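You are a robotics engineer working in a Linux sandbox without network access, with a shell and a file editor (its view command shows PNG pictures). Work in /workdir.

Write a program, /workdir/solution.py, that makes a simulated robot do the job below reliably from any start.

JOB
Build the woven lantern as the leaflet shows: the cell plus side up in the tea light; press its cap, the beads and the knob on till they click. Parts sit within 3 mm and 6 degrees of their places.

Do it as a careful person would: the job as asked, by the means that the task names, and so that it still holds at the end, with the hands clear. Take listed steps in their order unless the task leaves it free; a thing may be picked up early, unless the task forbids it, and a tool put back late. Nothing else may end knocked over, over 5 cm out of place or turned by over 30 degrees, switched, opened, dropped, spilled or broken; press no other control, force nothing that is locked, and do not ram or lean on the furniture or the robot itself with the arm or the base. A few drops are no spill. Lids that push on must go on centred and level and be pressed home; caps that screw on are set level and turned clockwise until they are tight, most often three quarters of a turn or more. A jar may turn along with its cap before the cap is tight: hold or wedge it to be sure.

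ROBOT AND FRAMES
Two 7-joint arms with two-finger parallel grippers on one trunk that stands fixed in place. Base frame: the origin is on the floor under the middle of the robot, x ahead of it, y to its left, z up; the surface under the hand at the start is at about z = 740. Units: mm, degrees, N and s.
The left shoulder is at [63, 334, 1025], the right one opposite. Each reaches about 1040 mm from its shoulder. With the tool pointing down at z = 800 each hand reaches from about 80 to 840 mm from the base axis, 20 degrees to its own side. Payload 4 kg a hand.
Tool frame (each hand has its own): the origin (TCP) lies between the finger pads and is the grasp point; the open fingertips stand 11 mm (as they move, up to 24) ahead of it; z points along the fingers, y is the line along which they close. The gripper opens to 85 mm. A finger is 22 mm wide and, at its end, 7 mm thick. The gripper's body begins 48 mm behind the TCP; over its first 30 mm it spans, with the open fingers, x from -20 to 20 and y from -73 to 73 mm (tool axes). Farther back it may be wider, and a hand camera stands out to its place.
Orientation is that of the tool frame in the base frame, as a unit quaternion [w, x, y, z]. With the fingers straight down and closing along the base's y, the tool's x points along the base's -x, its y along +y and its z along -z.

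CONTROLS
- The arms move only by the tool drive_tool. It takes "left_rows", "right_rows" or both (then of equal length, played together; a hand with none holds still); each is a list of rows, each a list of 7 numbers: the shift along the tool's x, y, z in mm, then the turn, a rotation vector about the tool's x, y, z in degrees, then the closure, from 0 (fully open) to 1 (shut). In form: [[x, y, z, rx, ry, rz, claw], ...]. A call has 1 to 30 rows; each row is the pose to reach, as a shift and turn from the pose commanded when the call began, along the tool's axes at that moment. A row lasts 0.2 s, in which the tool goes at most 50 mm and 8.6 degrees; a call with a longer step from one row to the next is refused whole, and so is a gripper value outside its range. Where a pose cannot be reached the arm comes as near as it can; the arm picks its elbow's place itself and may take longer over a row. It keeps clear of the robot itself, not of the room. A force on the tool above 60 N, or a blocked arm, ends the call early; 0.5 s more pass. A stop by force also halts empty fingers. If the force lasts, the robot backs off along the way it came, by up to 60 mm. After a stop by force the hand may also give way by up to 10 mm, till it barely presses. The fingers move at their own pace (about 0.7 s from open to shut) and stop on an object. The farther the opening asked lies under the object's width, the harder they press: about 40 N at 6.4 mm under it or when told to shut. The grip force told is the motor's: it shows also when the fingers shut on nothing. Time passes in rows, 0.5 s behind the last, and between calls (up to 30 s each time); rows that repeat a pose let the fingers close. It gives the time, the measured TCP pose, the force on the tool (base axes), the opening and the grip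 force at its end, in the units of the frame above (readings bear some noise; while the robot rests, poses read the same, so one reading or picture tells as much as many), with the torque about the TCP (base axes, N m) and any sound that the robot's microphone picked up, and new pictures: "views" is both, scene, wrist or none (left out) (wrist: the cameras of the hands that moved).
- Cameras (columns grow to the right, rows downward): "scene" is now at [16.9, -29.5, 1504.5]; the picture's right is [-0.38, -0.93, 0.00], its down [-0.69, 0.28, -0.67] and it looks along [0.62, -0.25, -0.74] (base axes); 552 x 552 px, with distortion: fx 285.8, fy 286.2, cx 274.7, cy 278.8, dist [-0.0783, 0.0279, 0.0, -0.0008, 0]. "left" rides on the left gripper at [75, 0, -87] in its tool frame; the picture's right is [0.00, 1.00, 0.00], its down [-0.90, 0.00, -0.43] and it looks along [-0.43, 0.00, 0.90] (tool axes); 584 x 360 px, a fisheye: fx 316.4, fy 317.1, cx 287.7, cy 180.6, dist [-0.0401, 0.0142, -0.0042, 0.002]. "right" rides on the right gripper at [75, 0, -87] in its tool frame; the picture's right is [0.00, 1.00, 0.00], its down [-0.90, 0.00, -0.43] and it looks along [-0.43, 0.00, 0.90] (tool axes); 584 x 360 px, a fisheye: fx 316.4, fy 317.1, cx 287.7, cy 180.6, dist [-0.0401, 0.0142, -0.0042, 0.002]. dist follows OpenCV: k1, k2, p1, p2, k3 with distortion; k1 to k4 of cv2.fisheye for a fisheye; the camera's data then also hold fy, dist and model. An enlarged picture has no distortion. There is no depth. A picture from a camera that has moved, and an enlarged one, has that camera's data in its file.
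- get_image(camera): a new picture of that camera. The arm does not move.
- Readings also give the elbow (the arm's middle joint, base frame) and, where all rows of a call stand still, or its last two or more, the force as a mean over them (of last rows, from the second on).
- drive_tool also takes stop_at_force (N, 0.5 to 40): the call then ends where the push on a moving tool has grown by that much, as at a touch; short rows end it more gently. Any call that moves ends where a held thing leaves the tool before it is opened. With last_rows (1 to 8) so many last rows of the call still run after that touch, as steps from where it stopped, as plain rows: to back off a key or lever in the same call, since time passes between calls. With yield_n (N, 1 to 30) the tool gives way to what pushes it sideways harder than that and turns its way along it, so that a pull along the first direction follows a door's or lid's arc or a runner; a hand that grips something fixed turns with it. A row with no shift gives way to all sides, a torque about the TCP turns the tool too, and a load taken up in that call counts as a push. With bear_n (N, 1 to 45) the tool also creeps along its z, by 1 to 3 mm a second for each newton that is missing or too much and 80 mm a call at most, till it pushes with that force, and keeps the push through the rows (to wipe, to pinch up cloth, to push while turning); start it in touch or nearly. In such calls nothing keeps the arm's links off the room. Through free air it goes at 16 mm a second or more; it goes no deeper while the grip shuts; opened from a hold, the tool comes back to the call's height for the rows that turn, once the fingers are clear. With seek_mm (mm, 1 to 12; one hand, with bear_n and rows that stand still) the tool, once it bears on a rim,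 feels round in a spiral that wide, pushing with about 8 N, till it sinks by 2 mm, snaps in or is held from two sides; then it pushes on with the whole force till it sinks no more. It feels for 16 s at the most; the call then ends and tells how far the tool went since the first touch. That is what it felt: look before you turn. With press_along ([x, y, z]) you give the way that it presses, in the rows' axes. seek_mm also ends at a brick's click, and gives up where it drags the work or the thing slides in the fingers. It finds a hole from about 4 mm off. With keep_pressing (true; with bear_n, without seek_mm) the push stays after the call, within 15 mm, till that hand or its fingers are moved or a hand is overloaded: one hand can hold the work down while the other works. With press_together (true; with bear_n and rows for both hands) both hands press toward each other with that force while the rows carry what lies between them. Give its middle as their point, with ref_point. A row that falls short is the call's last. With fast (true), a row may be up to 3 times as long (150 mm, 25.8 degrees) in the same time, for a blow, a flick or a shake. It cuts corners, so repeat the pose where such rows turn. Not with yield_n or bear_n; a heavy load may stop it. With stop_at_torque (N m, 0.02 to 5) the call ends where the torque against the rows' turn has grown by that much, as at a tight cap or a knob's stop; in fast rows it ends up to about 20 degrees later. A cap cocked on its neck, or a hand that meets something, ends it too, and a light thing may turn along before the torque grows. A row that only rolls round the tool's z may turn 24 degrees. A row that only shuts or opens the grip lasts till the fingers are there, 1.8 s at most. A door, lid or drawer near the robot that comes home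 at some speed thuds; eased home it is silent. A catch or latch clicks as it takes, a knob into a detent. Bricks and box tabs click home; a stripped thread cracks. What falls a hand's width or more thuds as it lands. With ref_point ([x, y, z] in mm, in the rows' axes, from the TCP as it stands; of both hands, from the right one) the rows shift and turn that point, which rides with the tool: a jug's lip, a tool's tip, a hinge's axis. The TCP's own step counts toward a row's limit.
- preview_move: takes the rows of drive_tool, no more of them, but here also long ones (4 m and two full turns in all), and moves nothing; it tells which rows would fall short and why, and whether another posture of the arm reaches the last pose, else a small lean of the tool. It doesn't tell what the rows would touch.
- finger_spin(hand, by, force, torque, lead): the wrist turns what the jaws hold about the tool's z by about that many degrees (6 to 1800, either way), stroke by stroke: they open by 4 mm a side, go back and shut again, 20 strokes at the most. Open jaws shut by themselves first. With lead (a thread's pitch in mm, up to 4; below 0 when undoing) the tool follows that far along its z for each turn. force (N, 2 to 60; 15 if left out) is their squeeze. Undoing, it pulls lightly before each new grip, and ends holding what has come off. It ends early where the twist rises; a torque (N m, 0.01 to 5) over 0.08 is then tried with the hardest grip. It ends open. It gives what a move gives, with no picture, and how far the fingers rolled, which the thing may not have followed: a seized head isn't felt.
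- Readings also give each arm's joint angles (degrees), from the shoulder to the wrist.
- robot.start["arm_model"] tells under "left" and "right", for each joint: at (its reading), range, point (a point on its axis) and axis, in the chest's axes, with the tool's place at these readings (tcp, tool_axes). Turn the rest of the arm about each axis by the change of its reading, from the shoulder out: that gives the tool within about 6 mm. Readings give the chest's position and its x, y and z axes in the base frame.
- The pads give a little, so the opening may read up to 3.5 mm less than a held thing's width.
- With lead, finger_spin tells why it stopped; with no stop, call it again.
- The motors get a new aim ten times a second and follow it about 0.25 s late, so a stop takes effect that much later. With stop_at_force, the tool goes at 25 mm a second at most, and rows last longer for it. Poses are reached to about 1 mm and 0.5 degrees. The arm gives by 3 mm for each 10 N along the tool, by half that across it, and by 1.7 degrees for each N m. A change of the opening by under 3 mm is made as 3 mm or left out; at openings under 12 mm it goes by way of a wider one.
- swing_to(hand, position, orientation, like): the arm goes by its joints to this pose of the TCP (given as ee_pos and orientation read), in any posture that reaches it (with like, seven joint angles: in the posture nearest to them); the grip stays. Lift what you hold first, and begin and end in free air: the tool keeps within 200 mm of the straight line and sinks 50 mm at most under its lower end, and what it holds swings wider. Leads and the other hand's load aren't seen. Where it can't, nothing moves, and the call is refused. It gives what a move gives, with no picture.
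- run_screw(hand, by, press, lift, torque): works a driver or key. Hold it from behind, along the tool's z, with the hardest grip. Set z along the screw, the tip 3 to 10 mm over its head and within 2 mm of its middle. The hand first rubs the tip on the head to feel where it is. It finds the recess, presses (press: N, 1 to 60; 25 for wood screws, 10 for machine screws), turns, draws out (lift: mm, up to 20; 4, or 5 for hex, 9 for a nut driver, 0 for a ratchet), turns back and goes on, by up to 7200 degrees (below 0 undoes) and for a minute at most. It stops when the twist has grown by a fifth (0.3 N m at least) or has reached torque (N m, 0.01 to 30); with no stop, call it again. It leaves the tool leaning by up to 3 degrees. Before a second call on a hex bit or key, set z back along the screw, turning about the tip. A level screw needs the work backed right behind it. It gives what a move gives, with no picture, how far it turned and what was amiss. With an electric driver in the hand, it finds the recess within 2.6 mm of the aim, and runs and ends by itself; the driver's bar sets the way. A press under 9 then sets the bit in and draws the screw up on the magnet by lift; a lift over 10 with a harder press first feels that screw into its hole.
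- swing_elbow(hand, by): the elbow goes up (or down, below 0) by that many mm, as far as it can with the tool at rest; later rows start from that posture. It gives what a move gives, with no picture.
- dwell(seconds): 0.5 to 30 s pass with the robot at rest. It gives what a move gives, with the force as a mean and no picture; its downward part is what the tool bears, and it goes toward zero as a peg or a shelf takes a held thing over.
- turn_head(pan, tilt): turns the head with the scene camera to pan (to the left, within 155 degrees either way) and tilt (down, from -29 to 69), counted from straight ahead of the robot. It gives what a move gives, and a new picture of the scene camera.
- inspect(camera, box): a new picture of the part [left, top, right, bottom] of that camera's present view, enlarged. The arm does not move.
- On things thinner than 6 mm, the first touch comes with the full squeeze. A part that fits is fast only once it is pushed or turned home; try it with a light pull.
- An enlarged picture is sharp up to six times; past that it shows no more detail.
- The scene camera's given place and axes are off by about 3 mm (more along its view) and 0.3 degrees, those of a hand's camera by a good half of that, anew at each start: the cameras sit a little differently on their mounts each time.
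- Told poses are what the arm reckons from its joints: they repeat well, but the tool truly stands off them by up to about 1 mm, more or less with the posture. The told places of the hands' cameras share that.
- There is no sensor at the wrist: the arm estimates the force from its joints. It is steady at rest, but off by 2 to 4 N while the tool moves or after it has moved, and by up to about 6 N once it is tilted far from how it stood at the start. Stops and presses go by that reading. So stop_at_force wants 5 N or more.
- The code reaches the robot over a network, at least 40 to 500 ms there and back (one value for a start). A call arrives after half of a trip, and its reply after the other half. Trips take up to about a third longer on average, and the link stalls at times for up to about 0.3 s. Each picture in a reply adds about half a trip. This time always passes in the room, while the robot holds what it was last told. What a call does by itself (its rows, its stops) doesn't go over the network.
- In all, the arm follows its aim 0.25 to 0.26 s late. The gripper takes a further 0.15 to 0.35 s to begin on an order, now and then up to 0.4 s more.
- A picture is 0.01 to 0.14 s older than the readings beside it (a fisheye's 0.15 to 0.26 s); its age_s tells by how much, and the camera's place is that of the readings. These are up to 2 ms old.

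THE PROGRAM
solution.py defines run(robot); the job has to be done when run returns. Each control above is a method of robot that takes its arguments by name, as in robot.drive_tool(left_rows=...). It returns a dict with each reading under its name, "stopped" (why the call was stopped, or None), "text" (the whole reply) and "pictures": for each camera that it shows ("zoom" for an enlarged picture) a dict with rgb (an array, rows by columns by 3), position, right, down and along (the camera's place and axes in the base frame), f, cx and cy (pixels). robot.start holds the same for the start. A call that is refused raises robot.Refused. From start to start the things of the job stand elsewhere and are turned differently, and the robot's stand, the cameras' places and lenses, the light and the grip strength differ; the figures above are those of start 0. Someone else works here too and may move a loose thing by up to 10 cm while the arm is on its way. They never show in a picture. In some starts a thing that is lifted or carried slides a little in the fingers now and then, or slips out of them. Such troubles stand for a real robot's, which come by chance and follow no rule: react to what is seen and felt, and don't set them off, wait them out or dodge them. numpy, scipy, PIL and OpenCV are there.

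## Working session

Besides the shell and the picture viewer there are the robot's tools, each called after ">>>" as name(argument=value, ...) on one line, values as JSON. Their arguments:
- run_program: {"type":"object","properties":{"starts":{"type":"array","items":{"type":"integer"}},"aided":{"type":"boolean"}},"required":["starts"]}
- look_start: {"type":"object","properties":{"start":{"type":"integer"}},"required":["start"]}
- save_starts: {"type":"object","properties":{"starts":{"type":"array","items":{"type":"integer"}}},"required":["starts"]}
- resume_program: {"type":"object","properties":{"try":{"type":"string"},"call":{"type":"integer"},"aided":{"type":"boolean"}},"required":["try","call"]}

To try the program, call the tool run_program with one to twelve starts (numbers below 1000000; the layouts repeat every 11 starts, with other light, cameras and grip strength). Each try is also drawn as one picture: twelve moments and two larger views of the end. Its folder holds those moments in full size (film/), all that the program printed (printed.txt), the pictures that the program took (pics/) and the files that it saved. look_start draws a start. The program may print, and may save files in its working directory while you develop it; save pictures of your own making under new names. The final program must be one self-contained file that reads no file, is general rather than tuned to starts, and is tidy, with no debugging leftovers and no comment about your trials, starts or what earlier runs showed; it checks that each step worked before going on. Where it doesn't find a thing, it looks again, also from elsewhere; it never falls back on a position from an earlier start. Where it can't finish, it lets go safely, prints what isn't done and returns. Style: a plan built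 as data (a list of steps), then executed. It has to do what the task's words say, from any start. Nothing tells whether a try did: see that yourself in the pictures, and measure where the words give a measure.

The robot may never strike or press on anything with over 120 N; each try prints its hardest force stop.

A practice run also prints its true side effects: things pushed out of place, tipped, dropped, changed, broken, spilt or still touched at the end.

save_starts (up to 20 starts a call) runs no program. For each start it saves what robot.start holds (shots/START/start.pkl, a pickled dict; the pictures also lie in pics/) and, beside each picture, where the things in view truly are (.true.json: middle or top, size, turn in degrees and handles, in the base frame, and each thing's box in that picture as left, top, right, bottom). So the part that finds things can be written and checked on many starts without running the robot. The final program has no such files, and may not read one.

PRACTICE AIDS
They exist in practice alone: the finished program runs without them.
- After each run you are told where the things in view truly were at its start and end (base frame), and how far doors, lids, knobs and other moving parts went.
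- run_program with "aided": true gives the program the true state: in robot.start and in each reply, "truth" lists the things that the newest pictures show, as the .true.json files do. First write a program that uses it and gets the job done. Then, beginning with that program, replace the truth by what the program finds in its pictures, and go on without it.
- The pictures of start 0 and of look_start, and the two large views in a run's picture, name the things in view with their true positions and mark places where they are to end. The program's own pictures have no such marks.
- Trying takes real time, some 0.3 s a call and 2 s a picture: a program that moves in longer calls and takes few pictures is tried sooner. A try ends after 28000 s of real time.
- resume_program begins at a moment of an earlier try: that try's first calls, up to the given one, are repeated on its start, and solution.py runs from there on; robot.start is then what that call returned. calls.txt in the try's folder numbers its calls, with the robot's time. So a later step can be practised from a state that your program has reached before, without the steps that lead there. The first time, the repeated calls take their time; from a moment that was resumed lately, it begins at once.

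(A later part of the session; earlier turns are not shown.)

```bash
cd /workdir && ls && wc -l src/*.py dev/*.py && cat src/70_builder.py
```

```text
__pycache__
dev
pics
runs
shots
solution.py
src
start0
   84 src/10_geometry.py
  112 src/20_shapes.py
  101 src/25_parts.py
  176 src/30_vision.py
  197 src/40_hand.py
  163 src/50_survey.py
  106 src/60_kinds.py
  167 src/65_bench.py
  370 src/70_builder.py
   78 dev/core.py
    8 dev/ed.py
   79 dev/hooks.py
   55 dev/lib0.py
   15 dev/mkcases.py
   13 dev/mont.py
   37 dev/off.py
   10 dev/quals.py
   10 dev/tries.py
   20 dev/undef.py
   24 dev/x_press.py
   22 dev/x_seek.py
   23 dev/x_settle.py
    8 dev/x_survey.py
 1878 total

# ---------------------------------------------------------------- building

def calibrate(views, base):
    """The camera's mount and the base's pose that best explain several views of the base."""
    matched = []
    for view in views:
        T, quality = fit(BASE, base, (3, 3, 2, 0.3, 0.3, 1.5), [view])
        note('  calib view', p6(T), round(quality, 2))  #DEV
        if quality < 0.45:
            raise Trouble("the base is not clearly seen")
        points, tangents = visible_edges(BASE, T, view)
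        matched.append((view, points, view.match(apply(T, points), tangents @ T[:3, :3].T, 3)))

    def residuals(x):
        for view in views:
            view.camera = moved(view.told, x[:6])
        T = moved(base, [*x[6:9], 0, 0, x[9]])
        return np.concatenate([x / (2, 2, 2, 0.2, 0.2, 0.2, 5, 5, 0.1, 3)]
                              + [0.3 * misfit(view, apply(T, points), match) for view, points, match in matched])

    x = least_squares(residuals, np.zeros(10)).x
    note('  calibrated', x.round(2))  #DEV
    return moved(np.eye(4), x[:6]), moved(base, [*x[6:9], 0, 0, x[9]])


# Where a part is aimed, in units of its play, if it doesn't go in at once.
NUDGES = ((0, 0), (0, 0), (0, 1), (0, -1), (1.4, 0), (-1.4, 0), (0, 2), (0, -2), (1, 1), (-1, -1), (-1, 1), (1, -1))


class Builder:
    """The right hand builds; the left hand's camera watches from the side."""

    def __init__(self, robot):
        self.hand, self.watcher = Hand(robot, "right"), Hand(robot, "left")
        self.bench = None
        self.held = self.lost = None
        self.watching = None

    # ---- getting about

    @property
    def load(self):
        """The held part, in the base frame."""
        return self.held.moved_to(self.hand.pose @ self.held.pose)

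    def gripper(self):
        return [self.hand.thing]

    def feel(self, *waypoints, **options):
        """Move; False if a touch ended the move."""
        arrived = self.hand.move(*waypoints, **options)
        if self.held and self.hand.stopped and "left the tool" in self.hand.stopped:
            note('  left the tool at', p6(self.load.pose), self.hand.width, self.hand.squeeze)  #DEV
            self.hand.grip(self.hand.opening)
        if self.held and (self.hand.width < self.held.kind.width / 2 or self.hand.squeeze < 2):
            self.lost, self.held = self.load, None
            raise Trouble(f"the {self.lost.kind.name} has slipped out of the fingers")
        return arrived

    def go(self, *waypoints, **options):
        if not self.feel(*waypoints, **options):
            raise Trouble(f"the arm stopped on its way ({self.hand.stopped})")

    def aloft(self, T):
        """T, raised until the gripper and its load pass over everything on the table."""
        parts = [*self.bench.built.values(), *self.bench.stock] if self.bench else []
        top = max([part.corners[:, 2].max() for part in parts], default=TABLE + 145)
        lowest = apply(T, gripper_shape(self.hand.opening).corners)[:, 2].min()
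        if self.held:
            lowest = min(lowest, apply(T, self.held.corners)[:, 2].min())
        return self.hand.within_reach(shift(z=max(0, top + 22 - lowest)) @ T)

    def travel(self, goal):
        """Up, across with the wrist turning the way that its joint allows, and down to the goal."""
        start, end = self.aloft(self.hand.aim), self.aloft(goal)
        self.go(start, *(self.aloft(under_way(start, end, share)) for share in (0.25, 0.5, 0.75)), end)
        self.hand.raise_elbow()
        self.go(goal, step=25)

    def watch(self, wanted):
        """Bring the left hand's camera to bear on the lantern, or take it out of the way."""
        watcher = self.watcher
        if wanted and not self.watching:
            middle = apply(self.bench.base, (0, 0, 100))
            yaw = np.degrees(np.arctan2(*(middle - watcher.shoulder)[1::-1])) - 3
            watcher.move(tool(middle, yaw, -42) @ pose(-CAMERA_AT - 620 * CAMERA_ALONG))
        elif not wanted and self.watching is not False:
            parked = tool(watcher.shoulder + (300, -120, 60), 0)
            if not watcher.move(shift(z=max(0, parked[2, 3] - 80 - watcher.pose[2, 3])) @ watcher.aim, parked):
                watcher.swing_to(parked)
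        self.watching = wanted

    # ---- looking

    def look_around(self):
        """Survey the table from above; each time from slightly different places."""
        hand, views = self.hand, []
        self.watch(False)
        offset = np.array([*RANDOM.uniform(0, 30, 2), 0])
        spots = [(x, y) for k, y in enumerate((190, -70, -320)) for x in (320, 490, 680)[::1 if k % 2 == 0 else -1]]
        self.go(self.aloft(hand.aim))
        hand.opening = WIDEST
        for x, y in spots:
            place = (hand.shoulder[0] + x, hand.shoulder[1] + y, TABLE + 290) + offset
            goal = hand.within_reach(tool(place, 180, min(20, (x - 320) / 10)))
            self.go(goal) if views else self.travel(goal)
            views.append(hand.picture())
        survey = Survey(views, unhidden_pixels(hand), hand.shoulder)
        if self.bench:
            self.bench.survey, self.bench.passed_over = survey, []
        return survey

    def prepare(self):
        """Find the base, learn from it how the hand's camera sits on its mount, and take stock of the table."""
        hand, survey = self.hand, self.look_around()
        found = survey.find("base", 0.75)
        if not found:
            raise Trouble("the base is not to be seen")
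        base = pose(found[0][1][:3, 3] + (0, 0, BASE_TOP), (0, 0, wrap(yaw_of(found[0][1]), 90)))
        hand.opening = 0
        self.travel(tool(apply(base, (-42, 0, fingertips(0) + 8))))
        if self.feel(shift(z=-16) @ hand.aim, step=1.5, stop_at_force=6):
            raise Trouble("the base is not to be felt")
        base[2, 3] = hand.pose[2, 3] - fingertips(0)
        self.go(shift(z=30) @ hand.aim, step=10)
        hand.opening, views = WIDEST, []
        for yaw, tilt, distance in ((180, 0, 210), (270, 0, 270), (90, 0, 270), (180, 25, 280)):
            self.travel(tool(base[:3, 3], yaw, tilt) @ pose(-CAMERA_AT - distance * CAMERA_ALONG))
            views.append(hand.enlarged(apply(base, BASE.corners)))
        hand.mount, base = calibrate(views, base)
        for view in survey.views:
            view.camera = view.told @ hand.mount
        self.bench = Bench(Survey(survey.views, survey.unhidden, hand.shoulder), base)

    def both_views(self, points):
        self.watch(True)
        return [self.hand.enlarged(points), self.watcher.enlarged(points)]

    # ---- taking a part

    def fetch(self, step):
        """Get a part for this step into the fingers, looking again if none is where it was last seen."""
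        bench = self.bench
        for looked in range(3):
            for part in bench.candidates(step, self.hand.shoulder)[:3]:
                bench.passed_over.append((part.kind, part.pose[:2, 3]))
                if self.take(part, lambda in_hand: choose_seat(self.hand, bench, step, in_hand)[0]):
                    return
            if looked < 2:
                self.look_around()
        raise Trouble(f"no {step.kind.name} was found")

    def look_closely(self, part, above):
        """The part as the hand's camera sees it from above its hold, or None if it isn't there."""
        hand, kind, views = self.hand, part.kind, []
        racked = kind.name not in LOOKS
        stations = [above]
        if racked:
            stations.insert(0, pose(45 * unit((hand.shoulder - above[:3, 3]) * (1, 1, 0)) + 30 * UP) @ above)
        for station in map(hand.within_reach, stations):
            self.go(station, step=25) if views else self.travel(station)
            views.append(hand.enlarged(part.corners))
        others = self.bench.obstacles(but=part)
        spread = (2.5, 2.5, 0.5, 0.5 * racked, 0.3 * racked, 1.5 if kind.period else 0)
        T, quality = fit(kind.shape, part.pose, spread, views, others)
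        note('  look', p6(T), round(quality, 2)); show('look ' + kind.name, views, [(kind.shape, T)], others)  #DEV
        upright = pose(apply(T, 8 * UP) - 8 * UP, (0, 0, yaw_of(T)))
        return part.moved_to(upright) if quality > 0.5 else None

    def take(self, seen, later):
        """Look closely at the part, grip it and lift it. False if it isn't there or can't be had."""
        hand, kind = self.hand, seen.kind
        hold = choose_hold(hand, self.bench, seen, later)
        if hold is None:
            return False
        if self.watching and norm(hold[:2, 3] - self.watcher.pose[:2, 3]) < 230:
            self.watch(False)
        hand.opening = kind.width + PLAY
        rise = seen.corners[:, 2].max() - apply(hold, gripper_shape(hand.opening).corners)[:, 2].min()
        part = self.look_closely(seen, shift(z=rise + 18) @ hold)
        if part is None:
            return False
        hold = part.pose @ inv(seen.pose) @ hold
        self.go(hand.within_reach(shift(z=rise + 5) @ hold), step=10)
        self.go(hold, step=4, stop_at_force=8)
        hand.settle(hold, within=0.6)
        hand.grip(kind.width - 2 if kind is SHADE else 0)
        note('  gripped', hand.width, hand.force)  #DEV
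        if not max(kind.width - 4.5, kind.width / 2) < hand.width < kind.width + 2:
            hand.grip(kind.width + PLAY)
            return False
        in_hand = inv(hand.pose) @ part.pose
        self.held = part.moved_to(shift(y=-gripped_point(kind, in_hand)[1]) @ in_hand)
        self.bench.stock = [other for other in self.bench.stock if other is not seen]
        self.origin = part
        if not self.feel(shift(z=kind.lift) @ hand.aim, step=5, stop_at_force=9) and "force" in str(hand.stopped):
            self.lost = part.moved_to(self.let_go())
            raise Trouble(f"the {kind.name} is stuck")
        return True

    # ---- fitting a part

    def see_lantern(self, views, others):
        """Follow any shift of the lantern, and bring the side camera into agreement with the hand's."""
        bench = self.bench
        shape, was = bench.built["frame"].thing if "frame" in bench.built else (BASE, bench.base)
        others = others + [thing for thing in bench.lantern() if thing[0] is not shape]
        T, quality = fit(shape, was, (0.8, 0.8, 0, 0, 0, 0.4), views[:1], others)
        if quality > 0.5:
            bench.shift_lantern(T @ inv(was))
            aside, agreed = fit(shape, T, (2, 2, 2, 0, 0, 0), views[1:], others)
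            note('  lantern', p6(inv(was) @ T)[[0, 1, 5]], round(quality, 2), p6(inv(T) @ aside)[:3], round(agreed, 2))  #DEV
            if agreed > 0.5:
                views[1].camera = T @ inv(aside) @ views[1].camera
                self.watcher.mount = inv(views[1].told) @ views[1].camera

    def line_up(self, step):
        """Measure how the part sits in the fingers, and how the parts stand that are to take it."""
        hand, bench, kind = self.hand, self.bench, step.kind
        ground = bench.built["frame"].corners if "frame" in bench.built else apply(bench.base, BASE.corners)
        views = self.both_views(np.vstack([self.load.corners, ground]))
        self.see_lantern(views, self.gripper() + [self.load.thing])
        for name in set(step.on) - {"frame"}:
            taker = bench.built[name]
            spread = (0.5, 0.5, 0, 0, 0, 0) if taker.kind is TEA_LIGHT else (0.1, 0.1, 0, 0.3, 0.3, 0.3)
            T, quality = fit(*taker.thing, spread, views, self.gripper() + [self.load.thing] + bench.lantern([name]))
            if quality > 0.5:
                taker.pose = T
        others = self.gripper() + bench.lantern()
        pads = at(hand.pose, apply(hand.pose, gripped_point(kind, self.held.pose)))
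        firm = 0 if kind.is_ball else 0.8 if kind is FRAME else 0.4
        T, quality = max((fit(*self.load.thing, (slide, 0.3, slide, firm, slide * (firm > 0), firm), views, others, pads)
                          for slide in (1.5, 5)), key=lambda found: found[1])
        note('  held change', p6(inv(pads) @ T @ inv(self.load.pose) @ pads), round(quality, 2), 'w', hand.width); show('held ' + step.name, views, [(kind.shape, T)], others)  #DEV
        if quality < 0.4:
            raise Trouble(f"the {kind.name} is not seen in the fingers")
        self.held.pose = inv(hand.pose) @ T

    def insert(self, seat, entry):
        """Lower the part by feel; True if it got down to its seat."""
        kind = self.held.kind

        def height():
            return self.load.pose[2, 3] - seat[2, 3]

        clear = self.feel(shift(z=-8) @ self.hand.aim, step=1.5, stop_at_force=6)
        for force in (7, 10):
            if (clear or height() < entry - 2.5) and height() > kind.drop + 0.4 * (force - 6):
                clear = self.feel(shift(z=kind.drop - height() - 4) @ self.hand.aim, step=4 if height() > 30 else 2,
                                  stop_at_force=force)
        note('  down', p6(inv(seat) @ self.load.pose), self.hand.force)  #DEV
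        return height() < kind.drop + kind.guided

    def put(self, step):
        """Carry the held part to its seat, work it in and let go."""
        hand, kind = self.hand, step.kind
        entry = 2 * kind.entry if step.name == "blue arch" else kind.entry
        hover = {SHADE: 46, POST: 70}.get(kind, entry + 13)
        seat = choose_seat(hand, self.bench, step, self.held.pose)[1]
        if seat is None:
            raise Trouble(f"the {kind.name} can't be fitted as it is held")

        def over(height):
            return shift(z=height) @ seat @ inv(self.held.pose)

        self.travel(over(hover))
        for nudge in NUDGES:
            self.line_up(step)
            seat = nearest_alike(kind, self.bench.seat(step), seat)
            start = pose(seat[:3, :2] @ np.multiply(nudge, kind.play)) @ over(entry + 2)
            self.go(over(hover), start, step=6)
            hand.settle(start, apply(self.held.pose, kind.feet), (*np.multiply(0.55, kind.play), 0.9), seat[:3, :3])
            if self.insert(seat, entry):
                return self.let_go()
            self.go(over(hover), step=6)
        raise Trouble(f"the {kind.name} doesn't go into its seat")

    def let_go(self):
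        hand, part = self.hand, self.load
        if hand.force[2] > 5:
            hand.move(shift(z=hand.force[2] / 3) @ hand.aim)
        self.held = None
        hand.grip(part.kind.width + RELEASE)
        rise = part.corners[:, 2].max() - apply(hand.pose, gripper_shape(hand.opening).corners)[:, 2].min()
        self.go(hand.within_reach(shift(z=rise + 15) @ hand.aim), step=10)
        return part.pose

    def press(self, part):
        """Press on the part with the fingertips; if it is one that clicks, harder and harder until it does."""
        hand, clicks = self.hand, self.hand.clicks
        hand.opening = 16 if part.kind is CAP else 0
        crown = max(apply(part.pose, part.kind.crown), key=lambda point: point[2])
        on_top = tool(crown + (1 + fingertips(hand.opening)) * UP, heading(hand.aim))
        self.go(shift(z=36) @ on_top, step=10)
        self.go(shift(z=6) @ on_top, step=6)
        self.feel(shift(z=-6) @ on_top, step=1.5, stop_at_force=6)
        proud = hand.pose[2, 3] - on_top[2, 3]
        note('  touched', round(proud, 2))  #DEV
        if not part.kind.clicks:
            self.feel(shift(z=-part.kind.guided - 6) @ hand.aim, step=2, stop_at_force=11)
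        for force in (12, 18, 24, 30, 37, 45, 45):
            if part.kind.clicks and hand.clicks == clicks and abs(proud) < 2.5:
                hand.drive([hand.aim] * 6, bear_n=force)
                note('  pressed', force, round(hand.pose[2, 3] - on_top[2, 3], 2))  #DEV
        self.go(shift(z=3) @ hand.pose, shift(z=36) @ on_top, step=5)

    def look_at_seat(self, step, left_at):
        """The part as it sits in its seat or where it was let go above it, or None if it isn't seen there."""
        kind, seat = step.kind, self.bench.seat(step)
        views = self.both_views(np.vstack([apply(T, kind.shape.corners) for T in (seat, left_at)]))
        others = self.gripper() + self.bench.lantern()
        lean, turn, high = 0 if kind.is_ball else 0.6, 1 if kind.period else 0, max(left_at[2, 3] - seat[2, 3], 4)
        T, quality = fit(kind.shape, seat, (0.6, 0.6, 1.2, lean, lean, turn), views, others)
        U, loosely = fit(kind.shape, shift(z=high / 2) @ seat, (1, 1, high / 3, 4 * lean, 4 * lean, turn), views, others)
        if loosely > quality + 0.1:
            T, quality = U, loosely
        note('  seated', p6(inv(seat) @ T), round(quality, 2)); show('seated ' + step.name, views, [(kind.shape, T)], others)  #DEV
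        return Part(kind, T, step.colour) if quality > 0.45 else None

    def attempt(self, step):
        kind, hand = step.kind, self.hand
        if not self.held:
            self.fetch(step)
        clicks = hand.clicks
        left_at = self.put(step)
        seat = self.bench.seat(step)
        if kind.clicks and hand.clicks == clicks:
            self.press(Part(kind, seat))
        for _ in range(4):
            part = self.look_at_seat(step, left_at)
            if part is None:
                self.lost = Part(kind, left_at, step.colour)
                raise Trouble(f"the {kind.name} is not seen in its seat")
            high = (apply(part.pose, kind.feet) - apply(seat, kind.feet))[:, 2].max()
            if high < (2.2 if kind.drop else 1.5) and lean_of(part.pose) < 4 and (hand.clicks > clicks or not kind.clicks):
                self.bench.built[step.name] = part
                return
            if kind.crown:
                self.press(part)
        self.lost = part
        raise Trouble(f"the {kind.name} doesn't sit right")

    def carry_out(self, step):
        note('STEP', step.name); checkpoint(self, step)  #DEV
        for _ in range(3):
            try:
                if self.lost:
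                    self.look_around()
                    checkpoint(self, 'lost%d' % _S['calls'])  #DEV
                    self.lost = None
                    self.bench.stock.append(self.origin)
                return self.attempt(step)
            except Trouble as trouble:
                print(f"{step.name}: {trouble}")
                note('TROUBLE', trouble)  #DEV
                if "found" in str(trouble):
                    break
        raise Trouble(f"the {step.name} could not be fitted")


def run(robot):
    builder, steps = resume(robot)  #DEV
    try:
        if not builder.bench:
            builder.prepare()
        for step in steps:
            builder.carry_out(step)
    except Trouble as trouble:
        print("Stopped:", trouble)
```

```bash
cd /workdir && cat src/60_kinds.py src/65_bench.py
```

```text
# ---------------------------------------------------------------- the kinds of parts, and the plan

@dataclass(frozen=True, eq=False)
class Kind:
    """How a kind of part is handled. Lengths are in the part's own frame."""
    name: str
    shape: Shape
    width: float            # between the pads
    grips: tuple            # where the pads may meet it: point, line of closing, awkwardness
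    depth: float            # how far the fingertips reach past that point
    entry: float            # from its first touch to its seat
    play: tuple = (1.0, 1.0)    # how far off along x and y it still goes in
    period: float = 0.0     # the turn after which it looks the same; 0 if it is round
    feet: tuple = ((0, 0, 0),)  # the points that have to meet their places
    drop: float = 0.0       # how far above its seat the fingers have to stop
    guided: float = 2.2     # how much higher than that it may be let go
    lift: float = 8.0       # straight up, to get it free
    crown: tuple = ()       # the points where it may be pressed down
    clicks: bool = False

    @property
    def is_ball(self):
        return bool(self.shape.balls)


def round_grips(z):
    return tuple(((0, 0, z), axis, 0) for axis in ring(24)[:12])


X, Y = (1, 0, 0), (0, 1, 0)
TEA_LIGHT = Kind("tea light", body_shape(), 38, round_grips(6), depth=3, entry=7, drop=4)
CELL = Kind("cell", cell_shape(), 24.5, round_grips(3.5), depth=2, entry=3.7, drop=2.2)
CAP = Kind("cap", cap_shape(), 38.8, round_grips(7), depth=5, entry=5, play=(0.8, 0.8), drop=1.5,
           crown=((0, 0, 11),), clicks=True)
SHADE = Kind("shade", shade_shape(), 56.6, round_grips(56), depth=12, entry=7, play=(0.8, 0.8))
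POST = Kind("post", post_shape(), 14, (((0, 0, 88), X, 0), ((0, 0, 88), Y, 0)), depth=12, entry=12, period=90,
            feet=((0, 0, -12),), guided=7, lift=18, crown=((0, 0, 120),))
PANEL = Kind("panel", panel_shape(), 2.4, tuple(((x, 0, 91), Y, abs(x) / 10) for x in (0, -10, 10)), depth=9,
             entry=POST_HEIGHT, play=(0.9, 0.6), period=180, feet=((-42, 0, 0), (42, 0, 0)), guided=70, lift=21,
             crown=((0, 0, 100),))
FRAME = Kind("frame", frame_shape(), 27,
             tuple((44.5 * out + aside * np.cross(UP, out) + 5 * UP, out, abs(aside) / 2)
                   for out in ring(4) for aside in (0, -14, 14)),
             depth=3.5, entry=18, period=90, feet=tuple((POST_SPAN * i, POST_SPAN * j, 0) for i, j in CORNERS),
             guided=9, crown=tuple(44.5 * ring(4) + FRAME_THICK * UP))
BEAD = Kind("bead", Shape().ball(BEAD_PROFILE), 18.8, round_grips(8.5), depth=6, entry=10, drop=1.5,
            crown=((0, 0, 17.4),), clicks=True)
ARCH = Kind("arch", arch_shape(), 3, (((0, 0, 44), Y, 0), ((-19, 0, 41), Y, 6), ((19, 0, 41), Y, 6)), depth=9, entry=7,
            play=(1.0, 0.4), period=180, feet=((-44, 0, -7), (44, 0, -7)), lift=21, crown=((-19, 0, 49), (19, 0, 49)))
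KNOB = Kind("knob", Shape().ball(1.31 * BEAD_PROFILE), 24.8, round_grips(11), depth=7.5, entry=9, drop=1.5,
            crown=((0, 0, 22.8),), clicks=True)


@dataclass(eq=False)
class Part:
    kind: Kind
    pose: np.ndarray
    colour: str = ""

    @property
    def thing(self):
        return self.kind.shape, self.pose

    @property
    def corners(self):
        return apply(self.pose, self.kind.shape.corners)

    def moved_to(self, T):
        return Part(self.kind, T, self.colour)


@dataclass(frozen=True)
class Step:
    name: str
    kind: Kind
    place: tuple            # x, y, z and turn, from the middle of the base's top
    on: tuple = ()          # the parts that take it, if the base doesn't
    colour: str = ""


def post_name(i, j):
    return f"{'far' if i > 0 else 'near'} {'left' if j > 0 else 'right'} post"


DECK = POST_HEIGHT + FRAME_THICK
POST_ORDER = ((1, -1), (-1, -1), (1, 1), (-1, 1))
PLAN = [
    Step("tea light", TEA_LIGHT, (0, 0, 0, 0)),
    Step("cell", CELL, (0, 0, 10.3, 0), ("tea light",)),
    Step("cap", CAP, (0, 0, 9, 0), ("tea light",)),
    Step("shade", SHADE, (0, 0, 0, 0)),
    *[Step(post_name(i, j), POST, (POST_SPAN * i, POST_SPAN * j, 0, 0)) for i, j in POST_ORDER],
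    Step("far panel", PANEL, (POST_SPAN, 0, 0, 90), (post_name(1, 1), post_name(1, -1)), "red"),
    Step("right panel", PANEL, (0, -POST_SPAN, 0, 0), (post_name(1, -1), post_name(-1, -1)), "blue"),
    Step("left panel", PANEL, (0, POST_SPAN, 0, 0), (post_name(1, 1), post_name(-1, 1)), "blue"),
    Step("near panel", PANEL, (-POST_SPAN, 0, 0, 90), (post_name(-1, 1), post_name(-1, -1)), "red"),
    Step("frame", FRAME, (0, 0, POST_HEIGHT, 0), tuple(post_name(i, j) for i, j in CORNERS)),
    *[Step("bead on the " + post_name(i, j), BEAD, (POST_SPAN * i, POST_SPAN * j, DECK, 0), ("frame",))
      for i, j in POST_ORDER],
    Step("red arch", ARCH, (0, 0, DECK, 0), ("frame",), "red"),
    Step("blue arch", ARCH, (0, 0, DECK, 90), ("frame",), "blue"),
    Step("knob", KNOB, (0, 0, DECK + ARCH_RADIUS, 0), ("blue arch",)),
]
STEPS = {step.name: step for step in PLAN}


# ---------------------------------------------------------------- what stands where

class Bench:
    """What is known of the table: its fixtures, the parts in the racks and the lantern so far."""

    def __init__(self, survey, base):
        self.survey, self.base = survey, base
        self.table = base[2, 3] - BASE_TOP
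        self.built, self.stock, self.passed_over = {}, [], []
        self.fixtures = [(JIG, base), *self.find_bounds()]
        posts, cards = self.find_rack("post rack", POST_RACK), self.find_rack("card rack", CARD_RACK)
        self.stock += [Part(POST, posts @ shift(27 * i, 27 * j, 18)) for i, j in CORNERS]
        for slot in (cards @ shift(y=46 * (k - 2.5)) for k in range(6)):
            if card := survey.card_in(slot):
                kind, height = (PANEL, 5) if card[0] == "panel" else (ARCH, 12)
                self.stock.append(Part(kind, slot @ shift(z=height), card[1]))

    def find_rack(self, name, shape):
        found = self.survey.find(name, 0.7)
        if not found:
            raise Trouble(f"the {name} is not to be seen")
        T = shift(z=self.table - TABLE) @ found[0][1]
        self.fixtures.append((shape, T))
        return T

    def find_bounds(self):
        """The wall at the table's right end and the leaflet that leans behind the kit."""
        survey, (x, y) = self.survey, self.base[:2, 3]
        bare = survey.layer(0, "table")
        wall = survey.ys[(bare.mean(axis=0) < 0.25) & (survey.ys < y)].max(initial=survey.ys[0])
        foot = survey.xs[(bare[:, np.abs(survey.ys - y) < 150].mean(axis=1) < 0.15)
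                         & (survey.xs > x)].min(initial=survey.xs[-1])
        leaflet = [(foot + back, side, z) for side in (-1000, 1000) for back, z in ((0, 0), (400, 0), (180, 400))]
        return [(Shape().box((0, 1200), (wall - 400, wall), (0, 900)), shift(z=self.table)),
                (Shape().solid(leaflet), shift(z=self.table))]

    def lantern(self, but=()):
        return [(BASE, self.base)] + [part.thing for name, part in self.built.items() if name not in but]

    def obstacles(self, but=None):
        return self.fixtures + self.lantern() + [part.thing for part in self.stock if part is not but]

    def shift_lantern(self, change):
        self.base = change @ self.base
        for part in self.built.values():
            part.pose = change @ part.pose

    def candidates(self, step, near):
        """The parts that may serve this step, the likeliest first."""
        parts = [part for part in self.stock if (part.kind, part.colour) == (step.kind, step.colour)]
        parts.sort(key=lambda part: norm(part.pose[:3, 3] - near))
        if step.kind.name in LOOKS:
            raised = shift(z=self.table - TABLE + (PEDESTAL if step.kind is CELL else 0))
            parts += [Part(step.kind, raised @ T) for _, T in self.survey.find(step.kind.name, 0.68)
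                      if clearance(apply(T, [(0, 0, 5)]), self.fixtures)[0] > 3]
        return [part for part in parts
                if all(kind is not step.kind or norm(part.pose[:2, 3] - spot) > 10 for kind, spot in self.passed_over)]

    def clutter(self, but):
        """A map of how high unknown and loose things stand, apart from this part."""
        known = np.zeros_like(self.survey.heights)
        for shape, T in self.fixtures + [but.thing]:
            outline = self.survey.cells(apply(T, shape.corners)).round().astype(np.int32)
            cv2.fillConvexPoly(known, cv2.convexHull(outline), 1)
        return self.survey.heights * (1 - cv2.dilate(known, np.ones((7, 7))))

    def seat(self, step):
        """Where the part belongs, going by how the parts that take it really stand."""
        meant = self.base @ pose(step.place[:3], (0, 0, step.place[3]))
        takers = [self.built[name] for name in step.on]
        if len(takers) == 1:
            on, height = takers[0].pose, step.place[2] - STEPS[step.on[0]].place[2]
            turn = turned(z=wrap(yaw_of(on) - yaw_of(self.base), 90) * (takers[0].kind is FRAME))
            middle = apply(on, (0, 0, height + step.kind.entry)) - step.kind.entry * UP
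            return at(turn @ self.base, middle) @ pose((*step.place[:2], 0), (0, 0, step.place[3]))
        if takers:
            tops = np.array([apply(post.pose, (0, 0, step.place[2] + step.kind.entry)) for post in takers])
            holes = apply(self.base, POST_SPAN * np.sign(apply(inv(self.base), tops)))
            a, b = ((points - points.mean(axis=0))[:, :2] @ (1, 1j) for points in (holes, tops))
            turn = turned(z=np.degrees(np.angle(np.sum(b * a.conj()))))
            return at(turn @ meant, (*tops.mean(axis=0)[:2], meant[2, 3]))
        return meant


def alike(kind, T):
    """The poses in which the part looks as it does at T."""
    return [T @ turned(z=turn) for turn in np.arange(0, 360, kind.period or 15)]


def nearest_alike(kind, T, wanted):
    return min(alike(kind, T), key=lambda U: norm(turn_of(inv(U) @ wanted)))


# ---------------------------------------------------------------- choosing a hold

def holds(part):
    """Every way to hold the part, as (awkwardness, tool pose), the easiest first."""
    kind, floor, found = part.kind, part.corners[:, 2].min(), []
    for (point, axis, awkwardness), way in product(kind.grips, (1, -1)):
        T, y = pose(apply(part.pose, point)), way * part.pose[:3, :3] @ axis
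        if abs(y[2]) > 0.9:
            continue
        z = unit(y[2] * y - UP)
        T[:3, :3] = np.column_stack([np.cross(y, z), y, z])
        room = T[2, 3] - floor - 1.4
        for tilt in range(-65, 66, 5):
            sin, cos = abs(np.sin(np.radians(tilt))) + 1e-9, np.cos(np.radians(tilt))
            inset = min(11, room / 2 / sin)
            depth = min(kind.depth, (room - inset * sin) / cos)
            hold = T @ turned(y=tilt) @ shift(np.sign(tilt) * (11 - inset), 0, depth - fingertips(kind.width))
            wanted = 15 if kind is POST else 0
            found.append((awkwardness + abs(tilt - wanted) / 3 + abs(heading(hold) - 175) / 60, hold))
    return sorted(found, key=lambda option: option[0])


def gripped_point(kind, in_hand):
    """Where the pads meet a part that has this pose in the tool frame."""
    return min(apply(in_hand, [grip[0] for grip in kind.grips]), key=lambda point: norm(point - (0, 0, 15)))


def crowding(hold, opening, things, margin):
    """What it costs that the gripper comes so near these things; infinite if it would touch one."""
    skin = gripper_skin(opening)
    room = clearance(apply(hold, skin), things) - margin * np.where(skin[:, 2] < -16, 2.5, 1)
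    return np.inf if room.min() < 0 else 12 * ramp(room.min(), 8, 0) ** 2


def choose_seat(hand, bench, step, in_hand):
    """Of the like-looking ways that the held part can sit, the handiest, as (cost, pose)."""
    kind, best = step.kind, (np.inf, None)
    seats = [(abs(heading(T @ inv(in_hand)) - 175) / 60, T) for T in alike(kind, bench.seat(step))]
    for cost, seat in sorted(seats, key=lambda option: option[0]):
        hold = shift(z=kind.drop + 1) @ seat @ inv(in_hand)
        if cost < best[0] and hand.can_take_up(hold) and hand.can_take_up(shift(z=kind.entry + 15) @ hold):
            cost += crowding(hold, kind.width + RELEASE, bench.obstacles(), 0)
            best = min(best, (cost, seat), key=lambda option: option[0])
            if not kind.period and cost < np.inf:
                break
    return best


def choose_hold(hand, bench, part, later, known_as=None):
    """The hold that keeps clearest of the part's neighbours; later tells what its pose in the fingers will cost."""
    opening, obstacles, clutter = part.kind.width + PLAY, bench.obstacles(known_as or part), bench.clutter(part)
    spreads = [(cv2.dilate(clutter, cv2.getStructuringElement(cv2.MORPH_ELLIPSE, (n, n))), weight)
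               for n, weight in ((1, 1.0), (5, 0.2), (11, 0.05))]
    best = np.inf, None
    for cost, hold in holds(part):
        if cost > best[0] - 3:
            break
        if not (hand.can_take_up(hold) and hand.can_take_up(shift(z=part.kind.lift) @ hold)):
            continue
        points = apply(hold, gripper_skin(opening))
        if points[:, 2].min() < bench.table + 0.5:
            continue
        for heights, weight in spreads:
            under = sample(heights, bench.survey.cells(points)[None], cv2.INTER_NEAREST)[0]
            cost += weight * np.sum((under > 0) & (under > points[:, 2] - bench.table))
        if cost < best[0]:
            cost += crowding(hold, opening, obstacles, 2.0)
        if cost < best[0]:
            best = min(best, (cost + later(inv(hold) @ part.pose), hold), key=lambda option: option[0])
    if best[1] is not None:  #DEV
        note('  hold', p6(part.pose), 'yaw %.0f tilt %.0f cost %.1f' % (heading(best[1]), np.degrees(np.arcsin(best[1][2, 0])), best[0]), apply(inv(part.pose) @ best[1], (0, 0, 15)).round())  #DEV
    return best[1]
```

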